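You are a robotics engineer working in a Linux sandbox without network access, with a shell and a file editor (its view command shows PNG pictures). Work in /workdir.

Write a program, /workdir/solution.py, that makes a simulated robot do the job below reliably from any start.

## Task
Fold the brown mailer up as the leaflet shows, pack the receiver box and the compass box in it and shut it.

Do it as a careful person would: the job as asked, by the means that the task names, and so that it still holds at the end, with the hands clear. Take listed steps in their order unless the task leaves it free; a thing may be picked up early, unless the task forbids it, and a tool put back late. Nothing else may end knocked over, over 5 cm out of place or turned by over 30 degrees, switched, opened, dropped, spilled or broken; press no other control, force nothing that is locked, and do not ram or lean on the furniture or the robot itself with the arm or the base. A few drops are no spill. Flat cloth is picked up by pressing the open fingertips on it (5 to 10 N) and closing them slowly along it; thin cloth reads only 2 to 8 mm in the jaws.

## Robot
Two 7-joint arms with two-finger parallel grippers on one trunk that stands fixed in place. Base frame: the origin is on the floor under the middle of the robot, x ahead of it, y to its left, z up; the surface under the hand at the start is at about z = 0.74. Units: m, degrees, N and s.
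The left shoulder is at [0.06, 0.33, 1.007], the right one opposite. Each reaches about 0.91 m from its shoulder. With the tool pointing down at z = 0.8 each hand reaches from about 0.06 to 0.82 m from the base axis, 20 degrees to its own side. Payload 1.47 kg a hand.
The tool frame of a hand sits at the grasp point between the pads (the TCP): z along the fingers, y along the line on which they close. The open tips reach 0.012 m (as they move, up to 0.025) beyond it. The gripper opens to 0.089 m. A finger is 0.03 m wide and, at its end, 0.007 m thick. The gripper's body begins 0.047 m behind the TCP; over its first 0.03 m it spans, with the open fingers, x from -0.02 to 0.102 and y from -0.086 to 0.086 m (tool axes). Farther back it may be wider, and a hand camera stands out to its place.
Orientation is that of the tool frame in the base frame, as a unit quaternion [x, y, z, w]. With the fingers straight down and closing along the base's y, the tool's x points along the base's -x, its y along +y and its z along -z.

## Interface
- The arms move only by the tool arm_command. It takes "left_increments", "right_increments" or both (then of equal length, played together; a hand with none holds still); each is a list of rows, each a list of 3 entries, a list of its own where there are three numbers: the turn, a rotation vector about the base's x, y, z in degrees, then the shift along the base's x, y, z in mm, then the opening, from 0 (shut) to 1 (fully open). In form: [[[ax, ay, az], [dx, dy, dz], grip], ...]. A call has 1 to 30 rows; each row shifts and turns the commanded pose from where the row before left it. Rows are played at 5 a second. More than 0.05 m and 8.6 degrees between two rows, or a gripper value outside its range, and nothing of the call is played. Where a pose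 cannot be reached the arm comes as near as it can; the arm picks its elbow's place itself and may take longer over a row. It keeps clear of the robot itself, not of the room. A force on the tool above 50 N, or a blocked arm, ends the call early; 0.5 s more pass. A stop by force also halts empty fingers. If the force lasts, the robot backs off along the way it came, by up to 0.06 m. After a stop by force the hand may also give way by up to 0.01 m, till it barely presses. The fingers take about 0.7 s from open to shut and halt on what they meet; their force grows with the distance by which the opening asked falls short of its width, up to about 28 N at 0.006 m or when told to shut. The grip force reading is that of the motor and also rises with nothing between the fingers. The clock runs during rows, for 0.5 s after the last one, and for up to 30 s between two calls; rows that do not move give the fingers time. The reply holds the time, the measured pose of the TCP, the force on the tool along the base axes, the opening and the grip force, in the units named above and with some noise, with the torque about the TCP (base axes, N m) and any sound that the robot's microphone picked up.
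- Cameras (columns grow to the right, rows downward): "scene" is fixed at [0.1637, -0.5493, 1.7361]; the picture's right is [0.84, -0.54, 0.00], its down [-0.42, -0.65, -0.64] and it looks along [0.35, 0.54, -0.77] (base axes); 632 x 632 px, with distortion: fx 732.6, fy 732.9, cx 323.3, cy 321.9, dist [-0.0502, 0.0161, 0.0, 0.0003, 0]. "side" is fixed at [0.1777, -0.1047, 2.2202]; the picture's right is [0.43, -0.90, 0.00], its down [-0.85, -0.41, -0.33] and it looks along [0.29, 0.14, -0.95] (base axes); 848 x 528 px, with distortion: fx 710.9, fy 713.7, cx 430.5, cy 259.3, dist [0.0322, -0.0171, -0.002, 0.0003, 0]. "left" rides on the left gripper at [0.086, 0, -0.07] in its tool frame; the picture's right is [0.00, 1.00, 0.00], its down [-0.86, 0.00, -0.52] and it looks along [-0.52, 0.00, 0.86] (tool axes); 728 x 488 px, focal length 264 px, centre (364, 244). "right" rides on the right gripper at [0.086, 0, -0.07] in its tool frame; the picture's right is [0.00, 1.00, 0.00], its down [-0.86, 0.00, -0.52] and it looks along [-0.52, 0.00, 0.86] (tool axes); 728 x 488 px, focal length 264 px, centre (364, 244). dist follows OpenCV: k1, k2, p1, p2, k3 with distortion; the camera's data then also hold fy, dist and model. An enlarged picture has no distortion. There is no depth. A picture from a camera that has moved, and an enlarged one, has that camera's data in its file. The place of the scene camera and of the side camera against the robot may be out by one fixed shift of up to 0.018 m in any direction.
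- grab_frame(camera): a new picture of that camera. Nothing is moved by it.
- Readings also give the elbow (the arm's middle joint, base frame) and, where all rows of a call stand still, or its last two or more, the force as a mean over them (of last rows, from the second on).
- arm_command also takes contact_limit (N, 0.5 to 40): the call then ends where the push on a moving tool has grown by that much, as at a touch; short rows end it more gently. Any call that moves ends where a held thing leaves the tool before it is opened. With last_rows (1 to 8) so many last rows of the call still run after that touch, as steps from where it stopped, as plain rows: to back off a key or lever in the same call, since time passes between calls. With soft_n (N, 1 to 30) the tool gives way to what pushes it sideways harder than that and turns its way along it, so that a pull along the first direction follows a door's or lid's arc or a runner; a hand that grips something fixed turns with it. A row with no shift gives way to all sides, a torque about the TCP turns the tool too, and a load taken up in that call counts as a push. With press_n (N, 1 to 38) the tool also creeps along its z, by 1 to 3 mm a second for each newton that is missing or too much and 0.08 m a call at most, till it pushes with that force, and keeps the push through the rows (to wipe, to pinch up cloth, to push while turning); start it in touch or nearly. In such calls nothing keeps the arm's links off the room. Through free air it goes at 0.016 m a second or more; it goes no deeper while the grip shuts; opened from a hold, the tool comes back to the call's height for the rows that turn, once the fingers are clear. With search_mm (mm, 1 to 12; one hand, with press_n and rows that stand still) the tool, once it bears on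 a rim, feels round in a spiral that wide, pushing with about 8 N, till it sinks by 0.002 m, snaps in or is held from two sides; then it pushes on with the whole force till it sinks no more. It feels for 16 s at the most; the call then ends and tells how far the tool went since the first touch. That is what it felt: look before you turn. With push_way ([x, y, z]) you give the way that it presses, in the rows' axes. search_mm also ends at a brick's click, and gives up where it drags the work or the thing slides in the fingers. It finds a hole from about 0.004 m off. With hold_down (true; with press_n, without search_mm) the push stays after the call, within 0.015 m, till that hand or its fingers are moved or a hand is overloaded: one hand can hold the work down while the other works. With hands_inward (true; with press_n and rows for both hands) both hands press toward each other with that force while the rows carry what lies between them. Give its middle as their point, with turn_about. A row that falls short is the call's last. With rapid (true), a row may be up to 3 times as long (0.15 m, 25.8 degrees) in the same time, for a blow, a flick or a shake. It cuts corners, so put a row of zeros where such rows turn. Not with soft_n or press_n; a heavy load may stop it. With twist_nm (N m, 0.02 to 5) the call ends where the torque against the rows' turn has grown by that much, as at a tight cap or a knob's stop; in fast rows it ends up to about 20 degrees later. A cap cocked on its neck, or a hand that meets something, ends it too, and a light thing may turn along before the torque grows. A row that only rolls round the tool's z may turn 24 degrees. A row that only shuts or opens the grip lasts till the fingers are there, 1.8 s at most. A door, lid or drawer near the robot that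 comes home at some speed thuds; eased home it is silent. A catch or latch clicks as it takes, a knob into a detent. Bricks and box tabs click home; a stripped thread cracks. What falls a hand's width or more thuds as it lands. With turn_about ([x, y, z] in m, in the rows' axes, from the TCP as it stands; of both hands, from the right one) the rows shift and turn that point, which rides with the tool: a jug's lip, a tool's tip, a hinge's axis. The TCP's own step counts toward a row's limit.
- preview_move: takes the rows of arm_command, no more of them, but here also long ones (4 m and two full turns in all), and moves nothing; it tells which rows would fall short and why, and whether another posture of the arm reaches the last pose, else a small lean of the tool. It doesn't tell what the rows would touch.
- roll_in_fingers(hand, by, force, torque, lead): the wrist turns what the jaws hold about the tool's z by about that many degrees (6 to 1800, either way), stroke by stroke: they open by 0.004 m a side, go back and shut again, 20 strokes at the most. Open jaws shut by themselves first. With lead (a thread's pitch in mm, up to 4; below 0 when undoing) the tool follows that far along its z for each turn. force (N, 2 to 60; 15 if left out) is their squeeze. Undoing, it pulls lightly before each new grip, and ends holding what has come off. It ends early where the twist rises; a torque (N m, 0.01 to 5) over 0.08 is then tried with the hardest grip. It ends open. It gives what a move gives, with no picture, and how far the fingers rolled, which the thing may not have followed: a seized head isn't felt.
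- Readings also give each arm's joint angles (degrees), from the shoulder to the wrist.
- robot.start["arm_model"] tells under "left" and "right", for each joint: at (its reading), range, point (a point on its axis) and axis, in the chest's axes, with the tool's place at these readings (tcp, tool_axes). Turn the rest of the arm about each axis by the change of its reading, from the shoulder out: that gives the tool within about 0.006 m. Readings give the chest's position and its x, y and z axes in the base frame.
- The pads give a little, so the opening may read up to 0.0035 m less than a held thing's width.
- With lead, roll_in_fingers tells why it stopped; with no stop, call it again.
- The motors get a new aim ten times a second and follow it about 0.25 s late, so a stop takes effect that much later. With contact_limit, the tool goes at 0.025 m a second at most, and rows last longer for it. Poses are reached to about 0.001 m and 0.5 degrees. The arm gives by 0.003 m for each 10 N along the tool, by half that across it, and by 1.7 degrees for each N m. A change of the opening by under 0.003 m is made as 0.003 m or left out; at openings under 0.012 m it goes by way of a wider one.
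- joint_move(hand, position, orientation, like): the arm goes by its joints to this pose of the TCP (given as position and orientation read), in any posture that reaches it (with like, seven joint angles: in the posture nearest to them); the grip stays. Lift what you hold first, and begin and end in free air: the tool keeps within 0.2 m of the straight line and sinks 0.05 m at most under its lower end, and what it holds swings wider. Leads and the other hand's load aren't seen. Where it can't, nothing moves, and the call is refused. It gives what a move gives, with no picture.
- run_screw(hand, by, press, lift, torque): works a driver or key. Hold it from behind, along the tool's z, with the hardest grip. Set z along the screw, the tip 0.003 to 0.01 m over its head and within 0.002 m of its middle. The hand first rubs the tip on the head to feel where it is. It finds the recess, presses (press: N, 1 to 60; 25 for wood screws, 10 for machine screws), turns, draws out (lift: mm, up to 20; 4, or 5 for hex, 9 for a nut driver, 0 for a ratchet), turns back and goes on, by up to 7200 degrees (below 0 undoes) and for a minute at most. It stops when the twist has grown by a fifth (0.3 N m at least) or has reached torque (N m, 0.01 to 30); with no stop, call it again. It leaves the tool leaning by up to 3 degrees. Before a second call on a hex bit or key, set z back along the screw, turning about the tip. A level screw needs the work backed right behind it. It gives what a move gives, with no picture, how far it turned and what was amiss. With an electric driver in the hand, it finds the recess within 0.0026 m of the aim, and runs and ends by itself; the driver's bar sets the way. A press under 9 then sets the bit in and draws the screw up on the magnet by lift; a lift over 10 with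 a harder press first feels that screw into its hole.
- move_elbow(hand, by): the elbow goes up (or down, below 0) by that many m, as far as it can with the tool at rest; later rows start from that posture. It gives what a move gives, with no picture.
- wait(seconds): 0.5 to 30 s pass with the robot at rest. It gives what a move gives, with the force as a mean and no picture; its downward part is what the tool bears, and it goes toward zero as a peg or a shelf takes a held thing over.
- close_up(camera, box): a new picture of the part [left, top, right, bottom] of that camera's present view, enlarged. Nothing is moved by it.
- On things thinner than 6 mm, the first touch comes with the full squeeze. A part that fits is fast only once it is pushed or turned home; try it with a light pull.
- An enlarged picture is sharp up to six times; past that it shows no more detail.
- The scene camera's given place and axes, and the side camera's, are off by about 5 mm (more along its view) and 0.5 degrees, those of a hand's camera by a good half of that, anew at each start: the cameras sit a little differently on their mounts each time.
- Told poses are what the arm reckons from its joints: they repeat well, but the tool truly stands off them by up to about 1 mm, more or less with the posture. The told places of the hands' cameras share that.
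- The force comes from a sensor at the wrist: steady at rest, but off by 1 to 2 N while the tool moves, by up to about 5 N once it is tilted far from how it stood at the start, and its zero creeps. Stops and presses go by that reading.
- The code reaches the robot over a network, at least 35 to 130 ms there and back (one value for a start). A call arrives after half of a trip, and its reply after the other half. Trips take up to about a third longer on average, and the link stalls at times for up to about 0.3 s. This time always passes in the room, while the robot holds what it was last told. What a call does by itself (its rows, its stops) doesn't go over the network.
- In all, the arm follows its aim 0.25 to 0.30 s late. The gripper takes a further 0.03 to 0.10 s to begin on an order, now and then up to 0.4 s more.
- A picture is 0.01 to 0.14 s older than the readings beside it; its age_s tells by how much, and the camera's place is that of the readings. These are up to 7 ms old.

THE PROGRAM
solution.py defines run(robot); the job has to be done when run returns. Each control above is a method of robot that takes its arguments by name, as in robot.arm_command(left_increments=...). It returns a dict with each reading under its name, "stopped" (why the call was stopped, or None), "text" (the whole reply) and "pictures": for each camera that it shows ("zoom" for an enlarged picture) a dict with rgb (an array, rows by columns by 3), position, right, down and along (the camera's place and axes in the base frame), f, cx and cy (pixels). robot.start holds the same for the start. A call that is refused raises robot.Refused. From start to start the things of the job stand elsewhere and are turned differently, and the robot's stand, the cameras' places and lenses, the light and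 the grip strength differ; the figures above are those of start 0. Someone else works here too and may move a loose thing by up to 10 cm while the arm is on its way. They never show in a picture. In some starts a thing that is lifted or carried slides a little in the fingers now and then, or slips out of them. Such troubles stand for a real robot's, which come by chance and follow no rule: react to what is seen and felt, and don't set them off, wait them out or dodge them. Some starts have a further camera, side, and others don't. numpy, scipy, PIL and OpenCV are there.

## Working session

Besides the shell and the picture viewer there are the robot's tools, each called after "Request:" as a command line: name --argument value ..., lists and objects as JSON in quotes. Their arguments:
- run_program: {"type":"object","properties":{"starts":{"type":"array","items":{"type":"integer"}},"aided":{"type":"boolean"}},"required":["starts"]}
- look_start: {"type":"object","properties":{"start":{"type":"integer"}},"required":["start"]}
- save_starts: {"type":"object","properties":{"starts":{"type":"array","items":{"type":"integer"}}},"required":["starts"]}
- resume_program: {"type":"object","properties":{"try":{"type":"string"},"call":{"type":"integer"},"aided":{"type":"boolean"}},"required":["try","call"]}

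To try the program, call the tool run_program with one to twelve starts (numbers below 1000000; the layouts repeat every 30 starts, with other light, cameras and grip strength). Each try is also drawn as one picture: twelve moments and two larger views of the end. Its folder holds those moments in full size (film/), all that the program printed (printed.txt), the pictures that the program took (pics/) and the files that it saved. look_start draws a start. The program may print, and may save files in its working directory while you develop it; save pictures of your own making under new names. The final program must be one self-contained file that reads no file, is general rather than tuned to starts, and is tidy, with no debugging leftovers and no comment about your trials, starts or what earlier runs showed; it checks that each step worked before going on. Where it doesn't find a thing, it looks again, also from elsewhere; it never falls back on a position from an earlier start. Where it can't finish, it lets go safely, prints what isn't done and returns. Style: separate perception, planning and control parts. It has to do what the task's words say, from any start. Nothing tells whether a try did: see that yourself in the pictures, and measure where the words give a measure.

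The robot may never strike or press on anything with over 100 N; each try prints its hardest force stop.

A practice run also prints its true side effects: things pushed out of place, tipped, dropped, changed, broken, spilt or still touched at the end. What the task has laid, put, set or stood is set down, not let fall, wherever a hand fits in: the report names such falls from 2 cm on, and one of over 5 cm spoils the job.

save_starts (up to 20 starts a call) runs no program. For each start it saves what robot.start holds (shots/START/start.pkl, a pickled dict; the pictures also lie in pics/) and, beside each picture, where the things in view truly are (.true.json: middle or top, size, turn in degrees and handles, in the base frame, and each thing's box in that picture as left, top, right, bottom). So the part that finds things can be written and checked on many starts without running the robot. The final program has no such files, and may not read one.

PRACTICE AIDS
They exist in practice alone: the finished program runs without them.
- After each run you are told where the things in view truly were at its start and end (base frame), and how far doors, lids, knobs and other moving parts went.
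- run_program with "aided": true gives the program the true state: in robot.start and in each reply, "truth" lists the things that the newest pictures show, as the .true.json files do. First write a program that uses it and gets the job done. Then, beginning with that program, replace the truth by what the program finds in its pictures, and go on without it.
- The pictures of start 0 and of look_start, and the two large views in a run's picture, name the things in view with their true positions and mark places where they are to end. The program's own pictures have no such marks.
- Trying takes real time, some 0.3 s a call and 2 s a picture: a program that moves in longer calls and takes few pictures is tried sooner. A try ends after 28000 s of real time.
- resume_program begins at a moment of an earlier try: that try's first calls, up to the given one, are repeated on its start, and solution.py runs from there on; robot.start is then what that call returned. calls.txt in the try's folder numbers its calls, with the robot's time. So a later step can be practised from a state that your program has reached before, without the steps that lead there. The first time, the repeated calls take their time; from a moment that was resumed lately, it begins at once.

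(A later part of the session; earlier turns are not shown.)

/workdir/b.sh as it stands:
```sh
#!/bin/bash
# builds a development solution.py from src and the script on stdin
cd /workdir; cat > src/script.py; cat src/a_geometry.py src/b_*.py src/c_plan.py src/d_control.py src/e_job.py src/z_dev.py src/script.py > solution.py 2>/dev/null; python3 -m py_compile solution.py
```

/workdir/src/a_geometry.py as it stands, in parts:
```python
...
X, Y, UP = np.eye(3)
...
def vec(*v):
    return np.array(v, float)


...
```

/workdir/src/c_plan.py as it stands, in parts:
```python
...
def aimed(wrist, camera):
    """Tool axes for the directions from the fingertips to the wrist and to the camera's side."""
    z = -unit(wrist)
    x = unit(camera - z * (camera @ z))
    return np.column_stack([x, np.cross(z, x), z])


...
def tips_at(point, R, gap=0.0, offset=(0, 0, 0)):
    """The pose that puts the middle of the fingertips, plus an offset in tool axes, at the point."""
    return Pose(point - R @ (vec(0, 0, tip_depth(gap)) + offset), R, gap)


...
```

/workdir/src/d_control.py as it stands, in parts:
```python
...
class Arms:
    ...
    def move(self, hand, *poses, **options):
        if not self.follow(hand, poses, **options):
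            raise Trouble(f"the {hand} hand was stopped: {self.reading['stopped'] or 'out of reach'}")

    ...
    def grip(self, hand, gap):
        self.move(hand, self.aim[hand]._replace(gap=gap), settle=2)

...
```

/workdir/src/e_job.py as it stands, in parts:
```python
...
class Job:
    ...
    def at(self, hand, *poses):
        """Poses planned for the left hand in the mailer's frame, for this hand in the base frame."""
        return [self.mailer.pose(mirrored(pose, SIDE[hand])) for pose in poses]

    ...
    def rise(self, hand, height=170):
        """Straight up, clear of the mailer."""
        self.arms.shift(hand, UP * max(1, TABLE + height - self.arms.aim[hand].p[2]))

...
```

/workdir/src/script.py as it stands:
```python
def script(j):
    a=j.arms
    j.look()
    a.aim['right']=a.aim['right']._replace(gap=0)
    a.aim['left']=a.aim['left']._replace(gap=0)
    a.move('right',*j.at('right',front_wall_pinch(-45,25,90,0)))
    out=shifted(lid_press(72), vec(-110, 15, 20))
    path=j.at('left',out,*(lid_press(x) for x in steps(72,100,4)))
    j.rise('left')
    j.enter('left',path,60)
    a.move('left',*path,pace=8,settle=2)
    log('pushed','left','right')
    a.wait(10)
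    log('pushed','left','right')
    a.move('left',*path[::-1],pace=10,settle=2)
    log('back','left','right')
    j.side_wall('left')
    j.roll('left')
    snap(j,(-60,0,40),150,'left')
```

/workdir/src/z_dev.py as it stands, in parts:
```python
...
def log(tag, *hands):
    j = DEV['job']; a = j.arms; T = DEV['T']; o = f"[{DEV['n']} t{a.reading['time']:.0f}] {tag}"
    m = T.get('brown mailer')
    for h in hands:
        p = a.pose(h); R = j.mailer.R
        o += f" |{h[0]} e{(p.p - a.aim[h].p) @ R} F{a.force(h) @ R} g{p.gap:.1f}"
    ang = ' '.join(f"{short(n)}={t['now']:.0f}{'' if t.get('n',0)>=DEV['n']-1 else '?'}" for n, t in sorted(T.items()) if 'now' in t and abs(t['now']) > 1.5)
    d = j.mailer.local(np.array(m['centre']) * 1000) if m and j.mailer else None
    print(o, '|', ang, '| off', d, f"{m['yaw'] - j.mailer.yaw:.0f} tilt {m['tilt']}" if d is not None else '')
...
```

View /workdir/runs/036_start5/sheet.png

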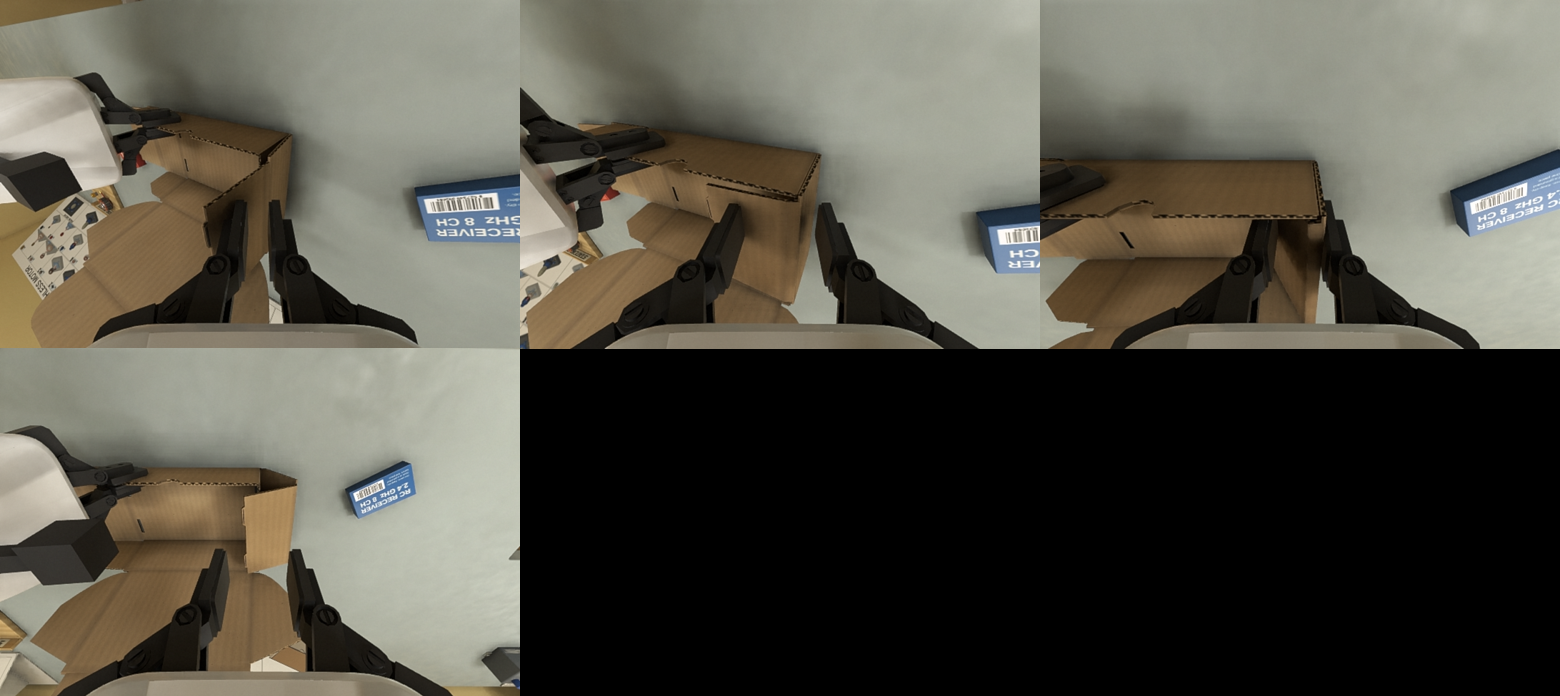

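```bash
cd /workdir; sed -i 's/g{p.gap:.1f}"/g{p.gap:.1f}\/{a.aim[h].gap:.0f} G{a.reading[h+'"'"'_grasp_force'"'"']:.0f}"/' src/z_dev.py; grep -n "grasp_force" src/z_dev.py; ./b.sh <<'EOF'
def script(j):
    a=j.arms
    j.look()
    a.aim['right']=a.aim['right']._replace(gap=0)
    R=aimed(UP,-Y)
    for g,z in ((24,28),(20.5,27),(17,26),(13.5,25),(10,25),(10,22),(10,19),(6,19),(6,17)):
        a.move('left',*j.at('left',tips_at(vec(-94.7+max(g,10)/2,-28,z),R,g)),pace=30,settle=4)
        log(f'g {g} z {z}','left')
    a.grip('left',30)
    log('open','left')
    j.rise('left')
    log('open','left')
EOF
```

```text
27:        o += f" |{h[0]} e{(p.p - a.aim[h].p) @ R} F{a.force(h) @ R} g{p.gap:.1f}/{a.aim[h].gap:.0f} G{a.reading[h+'_grasp_force']:.0f}"
```

Request:
resume_program --try "runs/036_start5" --call 137 --aided true

```text
start 5: the program ran to its end; ended at 400 s after 12 calls; force stops 0; side effects: dx mailer front is still touched; picture: runs/037_start5/film.png
truly, at the start (base frame, m): brown mailer middle [0.442, 0.07, 0.741], turned -89.0 degrees; receiver box middle [0.543, 0.367, 0.748], turned -84.0 degrees; brown mailer inside top [0.446, 0.07, 0.743], turned -89.0 degrees; compass box middle [0.54, -0.197, 0.748], turned -132.0 degrees; brown mailer right inner wall middle [0.444, -0.118, 0.741], turned to 0.0 degrees (shut 90.0, open 0.0); brown mailer right wall top middle [0.444, -0.086, 0.741], turned to 0.0 degrees (shut 90.0, open 0.0); brown mailer right outer wall middle [0.443, -0.053, 0.741], turned to -0.0 degrees (shut 90.0, open 0.0); brown mailer right front ear middle [0.359, -0.046, 0.741], turned to -0.0 degrees (shut 90.0, open 0.0); brown mailer right back ear middle [0.528, -0.044, 0.741], turned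 to 0.0 degrees (shut 90.0, open 0.0); brown mailer left inner wall middle [0.44, 0.258, 0.741], turned to 0.0 degrees (shut 90.0, open 0.0); brown mailer left wall top middle [0.44, 0.226, 0.741], turned to 0.0 degrees (shut 90.0, open 0.0); brown mailer left front ear middle [0.356, 0.184, 0.741], turned to -0.0 degrees (shut 90.0, open 0.0); brown mailer left outer wall middle [0.441, 0.193, 0.741], turned to -0.0 degrees (shut 90.0, open 0.0); brown mailer right lid wing middle [0.614, -0.032, 0.741], turned to 0.0 degrees (shut 90.0, open 0.0); brown mailer left back ear middle [0.525, 0.186, 0.741], turned to 0.0 degrees (shut 90.0, open 0.0); brown mailer front wall middle [0.356, 0.069, 0.741], turned to 0.0 degrees (shut 90.0, open 0.0)
truly, at the end (base frame, m): brown mailer middle [0.508, 0.021, 0.742], turned -89.0 degrees; receiver box middle [0.476, 0.271, 0.748], turned -59.0 degrees; brown mailer inside top [0.512, 0.021, 0.743], turned -89.0 degrees; compass box middle [0.559, -0.229, 0.748], turned -159.0 degrees; brown mailer front wall middle [0.451, 0.02, 0.771], turned to 89.5 degrees (shut 90.0, open 0.0); brown mailer right front ear middle [0.453, -0.095, 0.77], turned to -0.8 degrees (shut 90.0, open 0.0); brown mailer right outer wall middle [0.51, -0.102, 0.742], turned to 0.7 degrees (shut 90.0, open 0.0); brown mailer left lid wing middle [0.573, 0.125, 0.856], turned to 6.5 degrees (shut 90.0, open 0.0); brown mailer left wall top middle [0.507, 0.111, 0.801], turned to 79.6 degrees (shut 90.0, open 0.0); brown mailer right wall top middle [0.51, -0.135, 0.743], turned to 1.2 degrees (shut 90.0, open 0.0); brown mailer back wall middle [0.568, 0.022, 0.771], turned to 83.5 degrees (shut 90.0, open 0.0); brown mailer right back ear middle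 [0.57, -0.093, 0.769], turned to -0.7 degrees (shut 90.0, open 0.0); brown mailer left front ear middle [0.475, 0.111, 0.77], turned to 89.5 degrees (shut 90.0, open 0.0); brown mailer left inner wall middle [0.507, 0.107, 0.773], turned to 99.6 degrees (shut 90.0, open 0.0); brown mailer tuck flap middle [0.585, 0.022, 0.935], turned to -0.0 degrees (shut 90.0, open 0.0); brown mailer left outer wall middle [0.507, 0.114, 0.771], turned to 89.6 degrees (shut 90.0, open 0.0)
truly, parts that move: brown mailer right inner wall turns from 90 (shut) to 0 (open) degrees: 0 at the start, 0 to 2 on the way, 1.3 at the end; brown mailer right wall top turns from 90 (shut) to 0 (open) degrees: 0 at the start, -0.1 to 2.4 on the way, 1.2 at the end; brown mailer right outer wall turns from 90 (shut) to 0 (open) degrees: -0 at the start, -0 to 2.4 on the way, 0.7 at the end; brown mailer right front ear turns from 90 (shut) to 0 (open) degrees: -0 at the start, -0.8 to -0 on the way, -0.8 at the end; brown mailer right back ear turns from 90 (shut) to 0 (open) degrees: 0 at the start, -0.8 to 0 on the way, -0.7 at the end; brown mailer left inner wall turns from 90 (shut) to 0 (open) degrees: 0 at the start, 0 to 109.5 on the way, 99.6 at the end; brown mailer left wall top turns from 90 (shut) to 0 (open) degrees: 0 at the start, 0 to 86.4 on the way, 79.6 at the end; brown mailer left front ear turns from 90 (shut) to 0 (open) degrees: -0 at the start, -0 to 90.1 on the way, 89.5 at the end
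   STOPPED stopped in row 4 (left hand): the held thing left the tool; the commanded pose is now the measured one
[2 t383] g 24 z 28 |l e[-0.3  0.3 -0.5] F[-0.6 -1.4  0.9] g24.4/24 G2 | BW=84 FW=89 LBE=91 LFE=90 LIW=71 LLW=6 LOW=89 LWT=85 | off [0. 1. 2.] 0 tilt 0
[3 t384] g 20.5 z 27 |l e[ 0.1 -0.2  0.2] F[-0.7 -0.7  0.7] g21.3/20 G2 | BW=84 FW=90 LBE=91 LFE=90 LIW=75 LLW=6 LOW=90 LWT=86 | off [0. 0. 2.] 0 tilt 0
[4 t386] g 17 z 26 |l e[0.5 0.3 1.1] F[-0.  -1.1  2.7] g18.7/17 G6 | BW=84 FW=90 LBE=90 LFE=90 LIW=78 LLW=6 LOW=89 LWT=86 | off [0. 1. 2.] 0 tilt 0
[5 t388] g 13.5 z 25 |l e[1.2 0.2 2.3] F[ 1.4 -2.2  5.4] g17.9/14 G13 | BW=84 FW=90 LBE=89 LFE=89 LIW=82 LLW=6 LOW=89 LWT=84 | off [0. 0. 2.] 0 tilt 0
[6 t389] g 10 z 25 |l e[1.4 0.4 2.6] F[ 1.8 -3.4  7.8] g15.6/10 G16 | BW=84 FW=90 LBE=89 LFE=90 LIW=93 LLW=6 LOW=89 LWT=77 | off [0. 1. 2.] 0 tilt 0
[7 t391] g 10 z 22 |l e[1.4 0.4 5.6] F[ 1.2 -4.6 14.1] g15.1/10 G15 | BW=84 FW=90 LBE=89 LFE=90 LIW=94 LLW=6 LOW=89 LWT=76 | off [0. 1. 2.] 0 tilt 0
[8 t393] g 10 z 19 |l e[1.3 0.7 8.1] F[ 0.5 -6.4 18.9] g15.1/10 G15 | BW=84 FW=90 LBE=89 LFE=90 LIW=94 LLW=6 LOW=89 LWT=76 | off [0. 1. 2.] 0 tilt 0
[9 t395] g 6 z 19 |l e[-0.6  1.1  7.5] F[-1.8 -6.2 19. ] g9.6/6 G20 | BW=84 FW=89 LBE=90 LFE=90 LIW=110 LLW=6 LOW=90 LWT=71 | off [0. 1. 2.] 0 tilt 0
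[10 t396] g 6 z 17 |l e[-0.4  1.7  4.3] F[-1.2 -1.6 11. ] g9.6/6 G10 | BW=84 FW=89 LBE=90 LFE=90 LIW=101 LLW=6 LOW=90 LWT=80 | off [1. 1. 2.] 0 tilt 0
[11 t398] open |l e[-0.9  2.   4.3] F[ 0.1 -0.2  0.2] g29.9/30 G0 | BW=84 FW=90 LBE=90 LFE=90 LIW=100 LLW=6 LOW=90 LWT=80 | off [0. 0. 2.] 0 tilt 0
[12 t400] open |l e[-0.3  0.4  0.4] F[-0.  -0.3  0.3] g29.9/30 G0 | BW=84 FW=90 LBE=90 LFE=90 LIW=100 LLW=6 LOW=90 LWT=80 | off [0. 0. 2.] 0 tilt 0
```

```bash
cd /workdir; ./b.sh <<'EOF'
def script(j):
    a=j.arms
    j.look()
    a.aim['right']=a.aim['right']._replace(gap=0)
    R=aimed(UP,-Y)
    def tx():
        r=a.reading; print('    ',{k:r[k] for k in r if k not in KEYS}, [l[:200] for l in r['text'].split('\n') if not l.startswith(('left','right','time','chest','truth'))])
    KEYS=set(a.reading)
    for g,z in ((24,28),(17,26),(10,25),(6,22),(6,19),(6,17)):
        a.move('left',*j.at('left',tips_at(vec(-94.7+max(g,10)/2,-28,z),R,g)),pace=30,settle=4)
        log(f'g {g} z {z}','left'); tx()
    a.grip('left',30)
    j.rise('left',80)
    log('open','left')
    a.grip('left',0)
    for y in (0,):
      for z in (64,60,57,54,51):
        a.move('left',*j.at('left',tips_at(vec(-89,y,z),R,0)),pace=5,settle=4)
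        log(f'press z {z}','left'); tx()
    j.rise('left')
    log('open','left')
    print(KEYS)
EOF
```

```text
(no output)
```

Request:
resume_program --try "runs/036_start5" --call 137 --aided true

```text
start 5: the program ran to its end; ended at 409 s after 17 calls; force stops 0; side effects: dx mailer front is still touched; picture: runs/038_start5/film.png
truly, at the start (base frame, m): brown mailer middle [0.442, 0.07, 0.741], turned -89.0 degrees; receiver box middle [0.543, 0.367, 0.748], turned -84.0 degrees; brown mailer inside top [0.446, 0.07, 0.743], turned -89.0 degrees; compass box middle [0.54, -0.197, 0.748], turned -132.0 degrees; brown mailer right inner wall middle [0.444, -0.118, 0.741], turned to 0.0 degrees (shut 90.0, open 0.0); brown mailer right wall top middle [0.444, -0.086, 0.741], turned to 0.0 degrees (shut 90.0, open 0.0); brown mailer right outer wall middle [0.443, -0.053, 0.741], turned to -0.0 degrees (shut 90.0, open 0.0); brown mailer right front ear middle [0.359, -0.046, 0.741], turned to -0.0 degrees (shut 90.0, open 0.0); brown mailer right back ear middle [0.528, -0.044, 0.741], turned to 0.0 degrees (shut 90.0, open 0.0); brown mailer left inner wall middle [0.44, 0.258, 0.741], turned to 0.0 degrees (shut 90.0, open 0.0); brown mailer left wall top middle [0.44, 0.226, 0.741], turned to 0.0 degrees (shut 90.0, open 0.0); brown mailer left front ear middle [0.356, 0.184, 0.741], turned to -0.0 degrees (shut 90.0, open 0.0); brown mailer left outer wall middle [0.441, 0.193, 0.741], turned to -0.0 degrees (shut 90.0, open 0.0); brown mailer right lid wing middle [0.614, -0.032, 0.741], turned to 0.0 degrees (shut 90.0, open 0.0); brown mailer left back ear middle [0.525, 0.186, 0.741], turned to 0.0 degrees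 (shut 90.0, open 0.0); brown mailer front wall middle [0.356, 0.069, 0.741], turned to 0.0 degrees (shut 90.0, open 0.0)
truly, at the end (base frame, m): brown mailer middle [0.508, 0.028, 0.752], turned -89.0 degrees; receiver box middle [0.476, 0.271, 0.748], turned -59.0 degrees; brown mailer inside top [0.512, 0.028, 0.753], turned -89.0 degrees; compass box middle [0.56, -0.232, 0.748], turned -161.0 degrees; brown mailer right front ear middle [0.453, -0.09, 0.772], turned to -1.0 degrees (shut 90.0, open 0.0); brown mailer front wall middle [0.451, 0.024, 0.782], turned to 88.9 degrees (shut 90.0, open 0.0); brown mailer left lid wing middle [0.576, 0.123, 0.873], turned to 6.5 degrees (shut 90.0, open 0.0); brown mailer left inner wall middle [0.507, 0.125, 0.824], turned to 66.3 degrees (shut 90.0, open 0.0); brown mailer right outer wall middle [0.51, -0.095, 0.743], turned to 2.4 degrees (shut 90.0, open 0.0); brown mailer left wall top middle [0.507, 0.153, 0.812], turned to 38.6 degrees (shut 90.0, open 0.0); brown mailer right wall top middle [0.511, -0.128, 0.742], turned to 1.4 degrees (shut 90.0, open 0.0); brown mailer lid middle [0.58, 0.02, 0.864], turned to 0.4 degrees (shut 90.0, open 0.0); brown mailer left front ear middle [0.475, 0.115, 0.788], turned to 89.5 degrees (shut 90.0, open 0.0); brown mailer left outer wall middle [0.507, 0.137, 0.784], turned to 51.7 degrees (shut 90.0, open 0.0); brown mailer right back ear middle [0.571, -0.088, 0.77], turned to -0.7 degrees (shut 90.0, open 0.0); brown mailer tuck flap middle [0.591, 0.014, 0.943], turned to -0.0 degrees (shut 90.0, open 0.0)
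truly, parts that move: brown mailer right inner wall turns from 90 (shut) to 0 (open) degrees: 0 at the start, 0 to 0 on the way, 0 at the end; brown mailer right wall top turns from 90 (shut) to 0 (open) degrees: 0 at the start, 0 to 1.4 on the way, 1.4 at the end; brown mailer right outer wall turns from 90 (shut) to 0 (open) degrees: -0 at the start, -0 to 2.4 on the way, 2.4 at the end; brown mailer right front ear turns from 90 (shut) to 0 (open) degrees: -0 at the start, -1 to -0 on the way, -1 at the end; brown mailer right back ear turns from 90 (shut) to 0 (open) degrees: 0 at the start, -0.7 to 0 on the way, -0.7 at the end; brown mailer left inner wall turns from 90 (shut) to 0 (open) degrees: 0 at the start, 0 to 111.8 on the way, 66.3 at the end; brown mailer left wall top turns from 90 (shut) to 0 (open) degrees: 0 at the start, 0 to 85.8 on the way, 38.6 at the end; brown mailer left front ear turns from 90 (shut) to 0 (open) degrees: -0 at the start, -0 to 89.7 on the way, 89.5 at the end
 LLW=6 LOW=89 LWT=77 | off [0. 1. 2.] 0 tilt 0
     {'left_mean force': [-7.51, 0.04, 20.83], 'right_mean force': [1.99, 1.33, -1.89]} []
[7 t392] g 6 z 17 |l e[-0.2  2.1  5.5] F[-2.  -1.6 12.6] g9.6/6 G11 | BW=84 FW=89 LBE=90 LFE=90 LIW=101 LLW=6 LOW=90 LWT=79 | off [1. 1. 2.] 0 tilt 0
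     {'left_mean force': [-5.19, 0.87, 18.55], 'right_mean force': [2.01, 0.86, -1.26]} []
[9 t395] open |l e[-0.  -0.2  0.1] F[ 0.4 -0.2  0.5] g29.6/30 G0 | BW=83 FW=90 LBE=90 LFE=90 LIW=100 LLW=6 LOW=90 LWT=80 | off [0. 0. 2.] 0 tilt 0
[11 t399] press z 64 |l e[ 1.8 -5.9 -2.6] F[ -0.4 -11.4   0.4] g9.9/0 G28 | BW=83 FW=84 LBE=90 LFE=90 LIW=112 LLW=6 LOW=90 LWT=68 | off [ 4.2 13.9  5. ] -3 tilt 4
     {'left_mean force': [-11.53, 0.29, 0.29], 'right_mean force': [9.94, 0.86, 5.56]} []
[12 t401] press z 60 |l e[ 2.2 -4.8  1.1] F[ -0.7 -14.6   7.5] g9.9/0 G28 | BW=83 FW=83 LBE=90 LFE=90 LIW=112 LLW=6 LOW=90 LWT=68 | off [ 4.3 14.9  5. ] -3 tilt 3
     {'left_mean force': [-14.67, 0.53, 7.84], 'right_mean force': [11.82, 1.26, 3.39]} []
[13 t403] press z 57 |l e[ 2.2 -4.6  3.2] F[ -1.  -15.6  11.8] g9.9/0 G28 | BW=83 FW=84 LBE=90 LFE=90 LIW=111 LLW=6 LOW=90 LWT=69 | off [ 4.3 14.9  4. ] -3 tilt 3
     {'left_mean force': [-15.94, 0.8, 12.01], 'right_mean force': [12.49, 1.76, 1.35]} []
[14 t404] press z 54 |l e[ 2.2 -4.4  4.7] F[ -0.3 -16.4  15.5] g10.4/0 G28 | BW=83 FW=84 LBE=90 LFE=90 LIW=108 LLW=6 LOW=90 LWT=72 | off [ 5.3 15.9  4. ] -4 tilt 2
     {'left_mean force': [-16.89, 0.13, 15.86], 'right_mean force': [13.39, 2.45, -1.63]} []
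[15 t406] press z 51 |l e[ 2.3 -4.8  5.8] F[ -0.7 -18.   18.4] g10.9/0 G28 | BW=83 FW=84 LBE=90 LFE=90 LIW=102 LLW=6 LOW=90 LWT=78 | off [ 5.3 15.9  3. ] -4 tilt 1
     {'left_mean force': [-18.25, 0.54, 18.59], 'right_mean force': [14.05, 3.21, -3.55]} []
   STOPPED stopped in row 4 (left hand): the held thing left the tool; the commanded pose is now the measured one
[17 t408] open |l e[ 1.1 -0.1 -0.1] F[ 0.2 -0.2  0.7] g0.0/0 G23 | BW=83? FW=89 LBE=87 LFE=90 LIW=66 LLW=6 LOW=52 LWT=39 ROW=2 | off [-7.   0.1 12. ] 0 tilt 5
{'left_opening', 'right_force', 'right_position', 'truth', 'pictures', 'chest axes', 'text', 'right_joint angles', 'left_orientation', 'left_moment', 'left_grasp_force', 'left_force', 'left_elbow', 'right_opening', 'right_elbow', "left joints allow a turn about the tool's z of", 'arm_model', 'chest position', 'right_moment', 'stopped', 'left_joint angles', 'time', 'right_grasp_force', 'right_orientation', 'left_position'}
```

```bash
cd /workdir; head -14 runs/038_start5/printed.txt | cut -c1-260; grep -il "sound\|click\|heard" runs/*/printed.txt
```

```text
   STOPPED stopped in row 3 (left hand): the held thing left the tool; the commanded pose is now the measured one
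[2 t382] g 24 z 28 |l e[-0.3  0.3 -0.4] F[-0.5 -1.3  1.2] g24.4/24 G2 | BW=83 FW=89 LBE=91 LFE=90 LIW=71 LLW=6 LOW=89 LWT=85 | off [0. 1. 2.] 0 tilt 0
     {'left_mean force': [-0.99, 0.37, 1.28], 'right_mean force': [0.52, -0.35, -0.1]} []
[3 t384] g 17 z 26 |l e[0.3 0.1 1.3] F[-0.4 -1.1  2.9] g18.7/17 G4 | BW=84 FW=90 LBE=90 LFE=90 LIW=79 LLW=6 LOW=89 LWT=86 | off [0. 0. 2.] 0 tilt 0
     {'left_mean force': [-1.09, 0.35, 2.82], 'right_mean force': [0.7, -0.89, -0.66]} []
[4 t386] g 10 z 25 |l e[1.5 0.4 2.9] F[ 1.1 -0.9  6.2] g15.6/10 G18 | BW=84 FW=90 LBE=89 LFE=89 LIW=92 LLW=6 LOW=89 LWT=78 | off [0. 1. 2.] 0 tilt 0
     {'left_mean force': [-1.82, -1.44, 6.72], 'right_mean force': [1.21, 0.31, -1.71]} []
[5 t388] g 6 z 22 |l e[1.4 0.5 6.1] F[ 0.5 -4.3 13.6] g15.6/6 G17 | BW=84 FW=90 LBE=89 LFE=90 LIW=93 LLW=6 LOW=89 LWT=77 | off [0. 1. 2.] 0 tilt 0
     {'left_mean force': [-4.65, -0.6, 13.68], 'right_mean force': [1.56, 1.13, -1.74]} []
[6 t389] g 6 z 19 |l e[1.4 0.6 9. ] F[-0.1 -7.5 20.8] g15.6/6 G17 | BW=84 FW=90 LBE=89 LFE=90 LIW=93 LLW=6 LOW=89 LWT=77 | off [0. 1. 2.] 0 tilt 0
     {'left_mean force': [-7.51, 0.04, 20.83], 'right_mean force': [1.99, 1.33, -1.89]} []
[7 t392] g 6 z 17 |l e[-0.2  2.1  5.5] F[-2.  -1.6 12.6] g9.6/6 G11 | BW=84 FW=89 LBE=90 LFE=90 LIW=101 LLW=6 LOW=90 LWT=79 | off [1. 1. 2.] 0 tilt 0
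     {'left_mean force': [-5.19, 0.87, 18.55], 'right_mean force': [2.01, 0.86, -1.26]} []
[9 t395] open |l e[-0.  -0.2  0.1] F[ 0.4 -0.2  0.5] g29.6/30 G0 | BW=83 FW=90 LBE=90 LFE=90 LIW=100 LLW=6 LOW=90 LWT=80 | off [0. 0. 2.] 0 tilt 0
```

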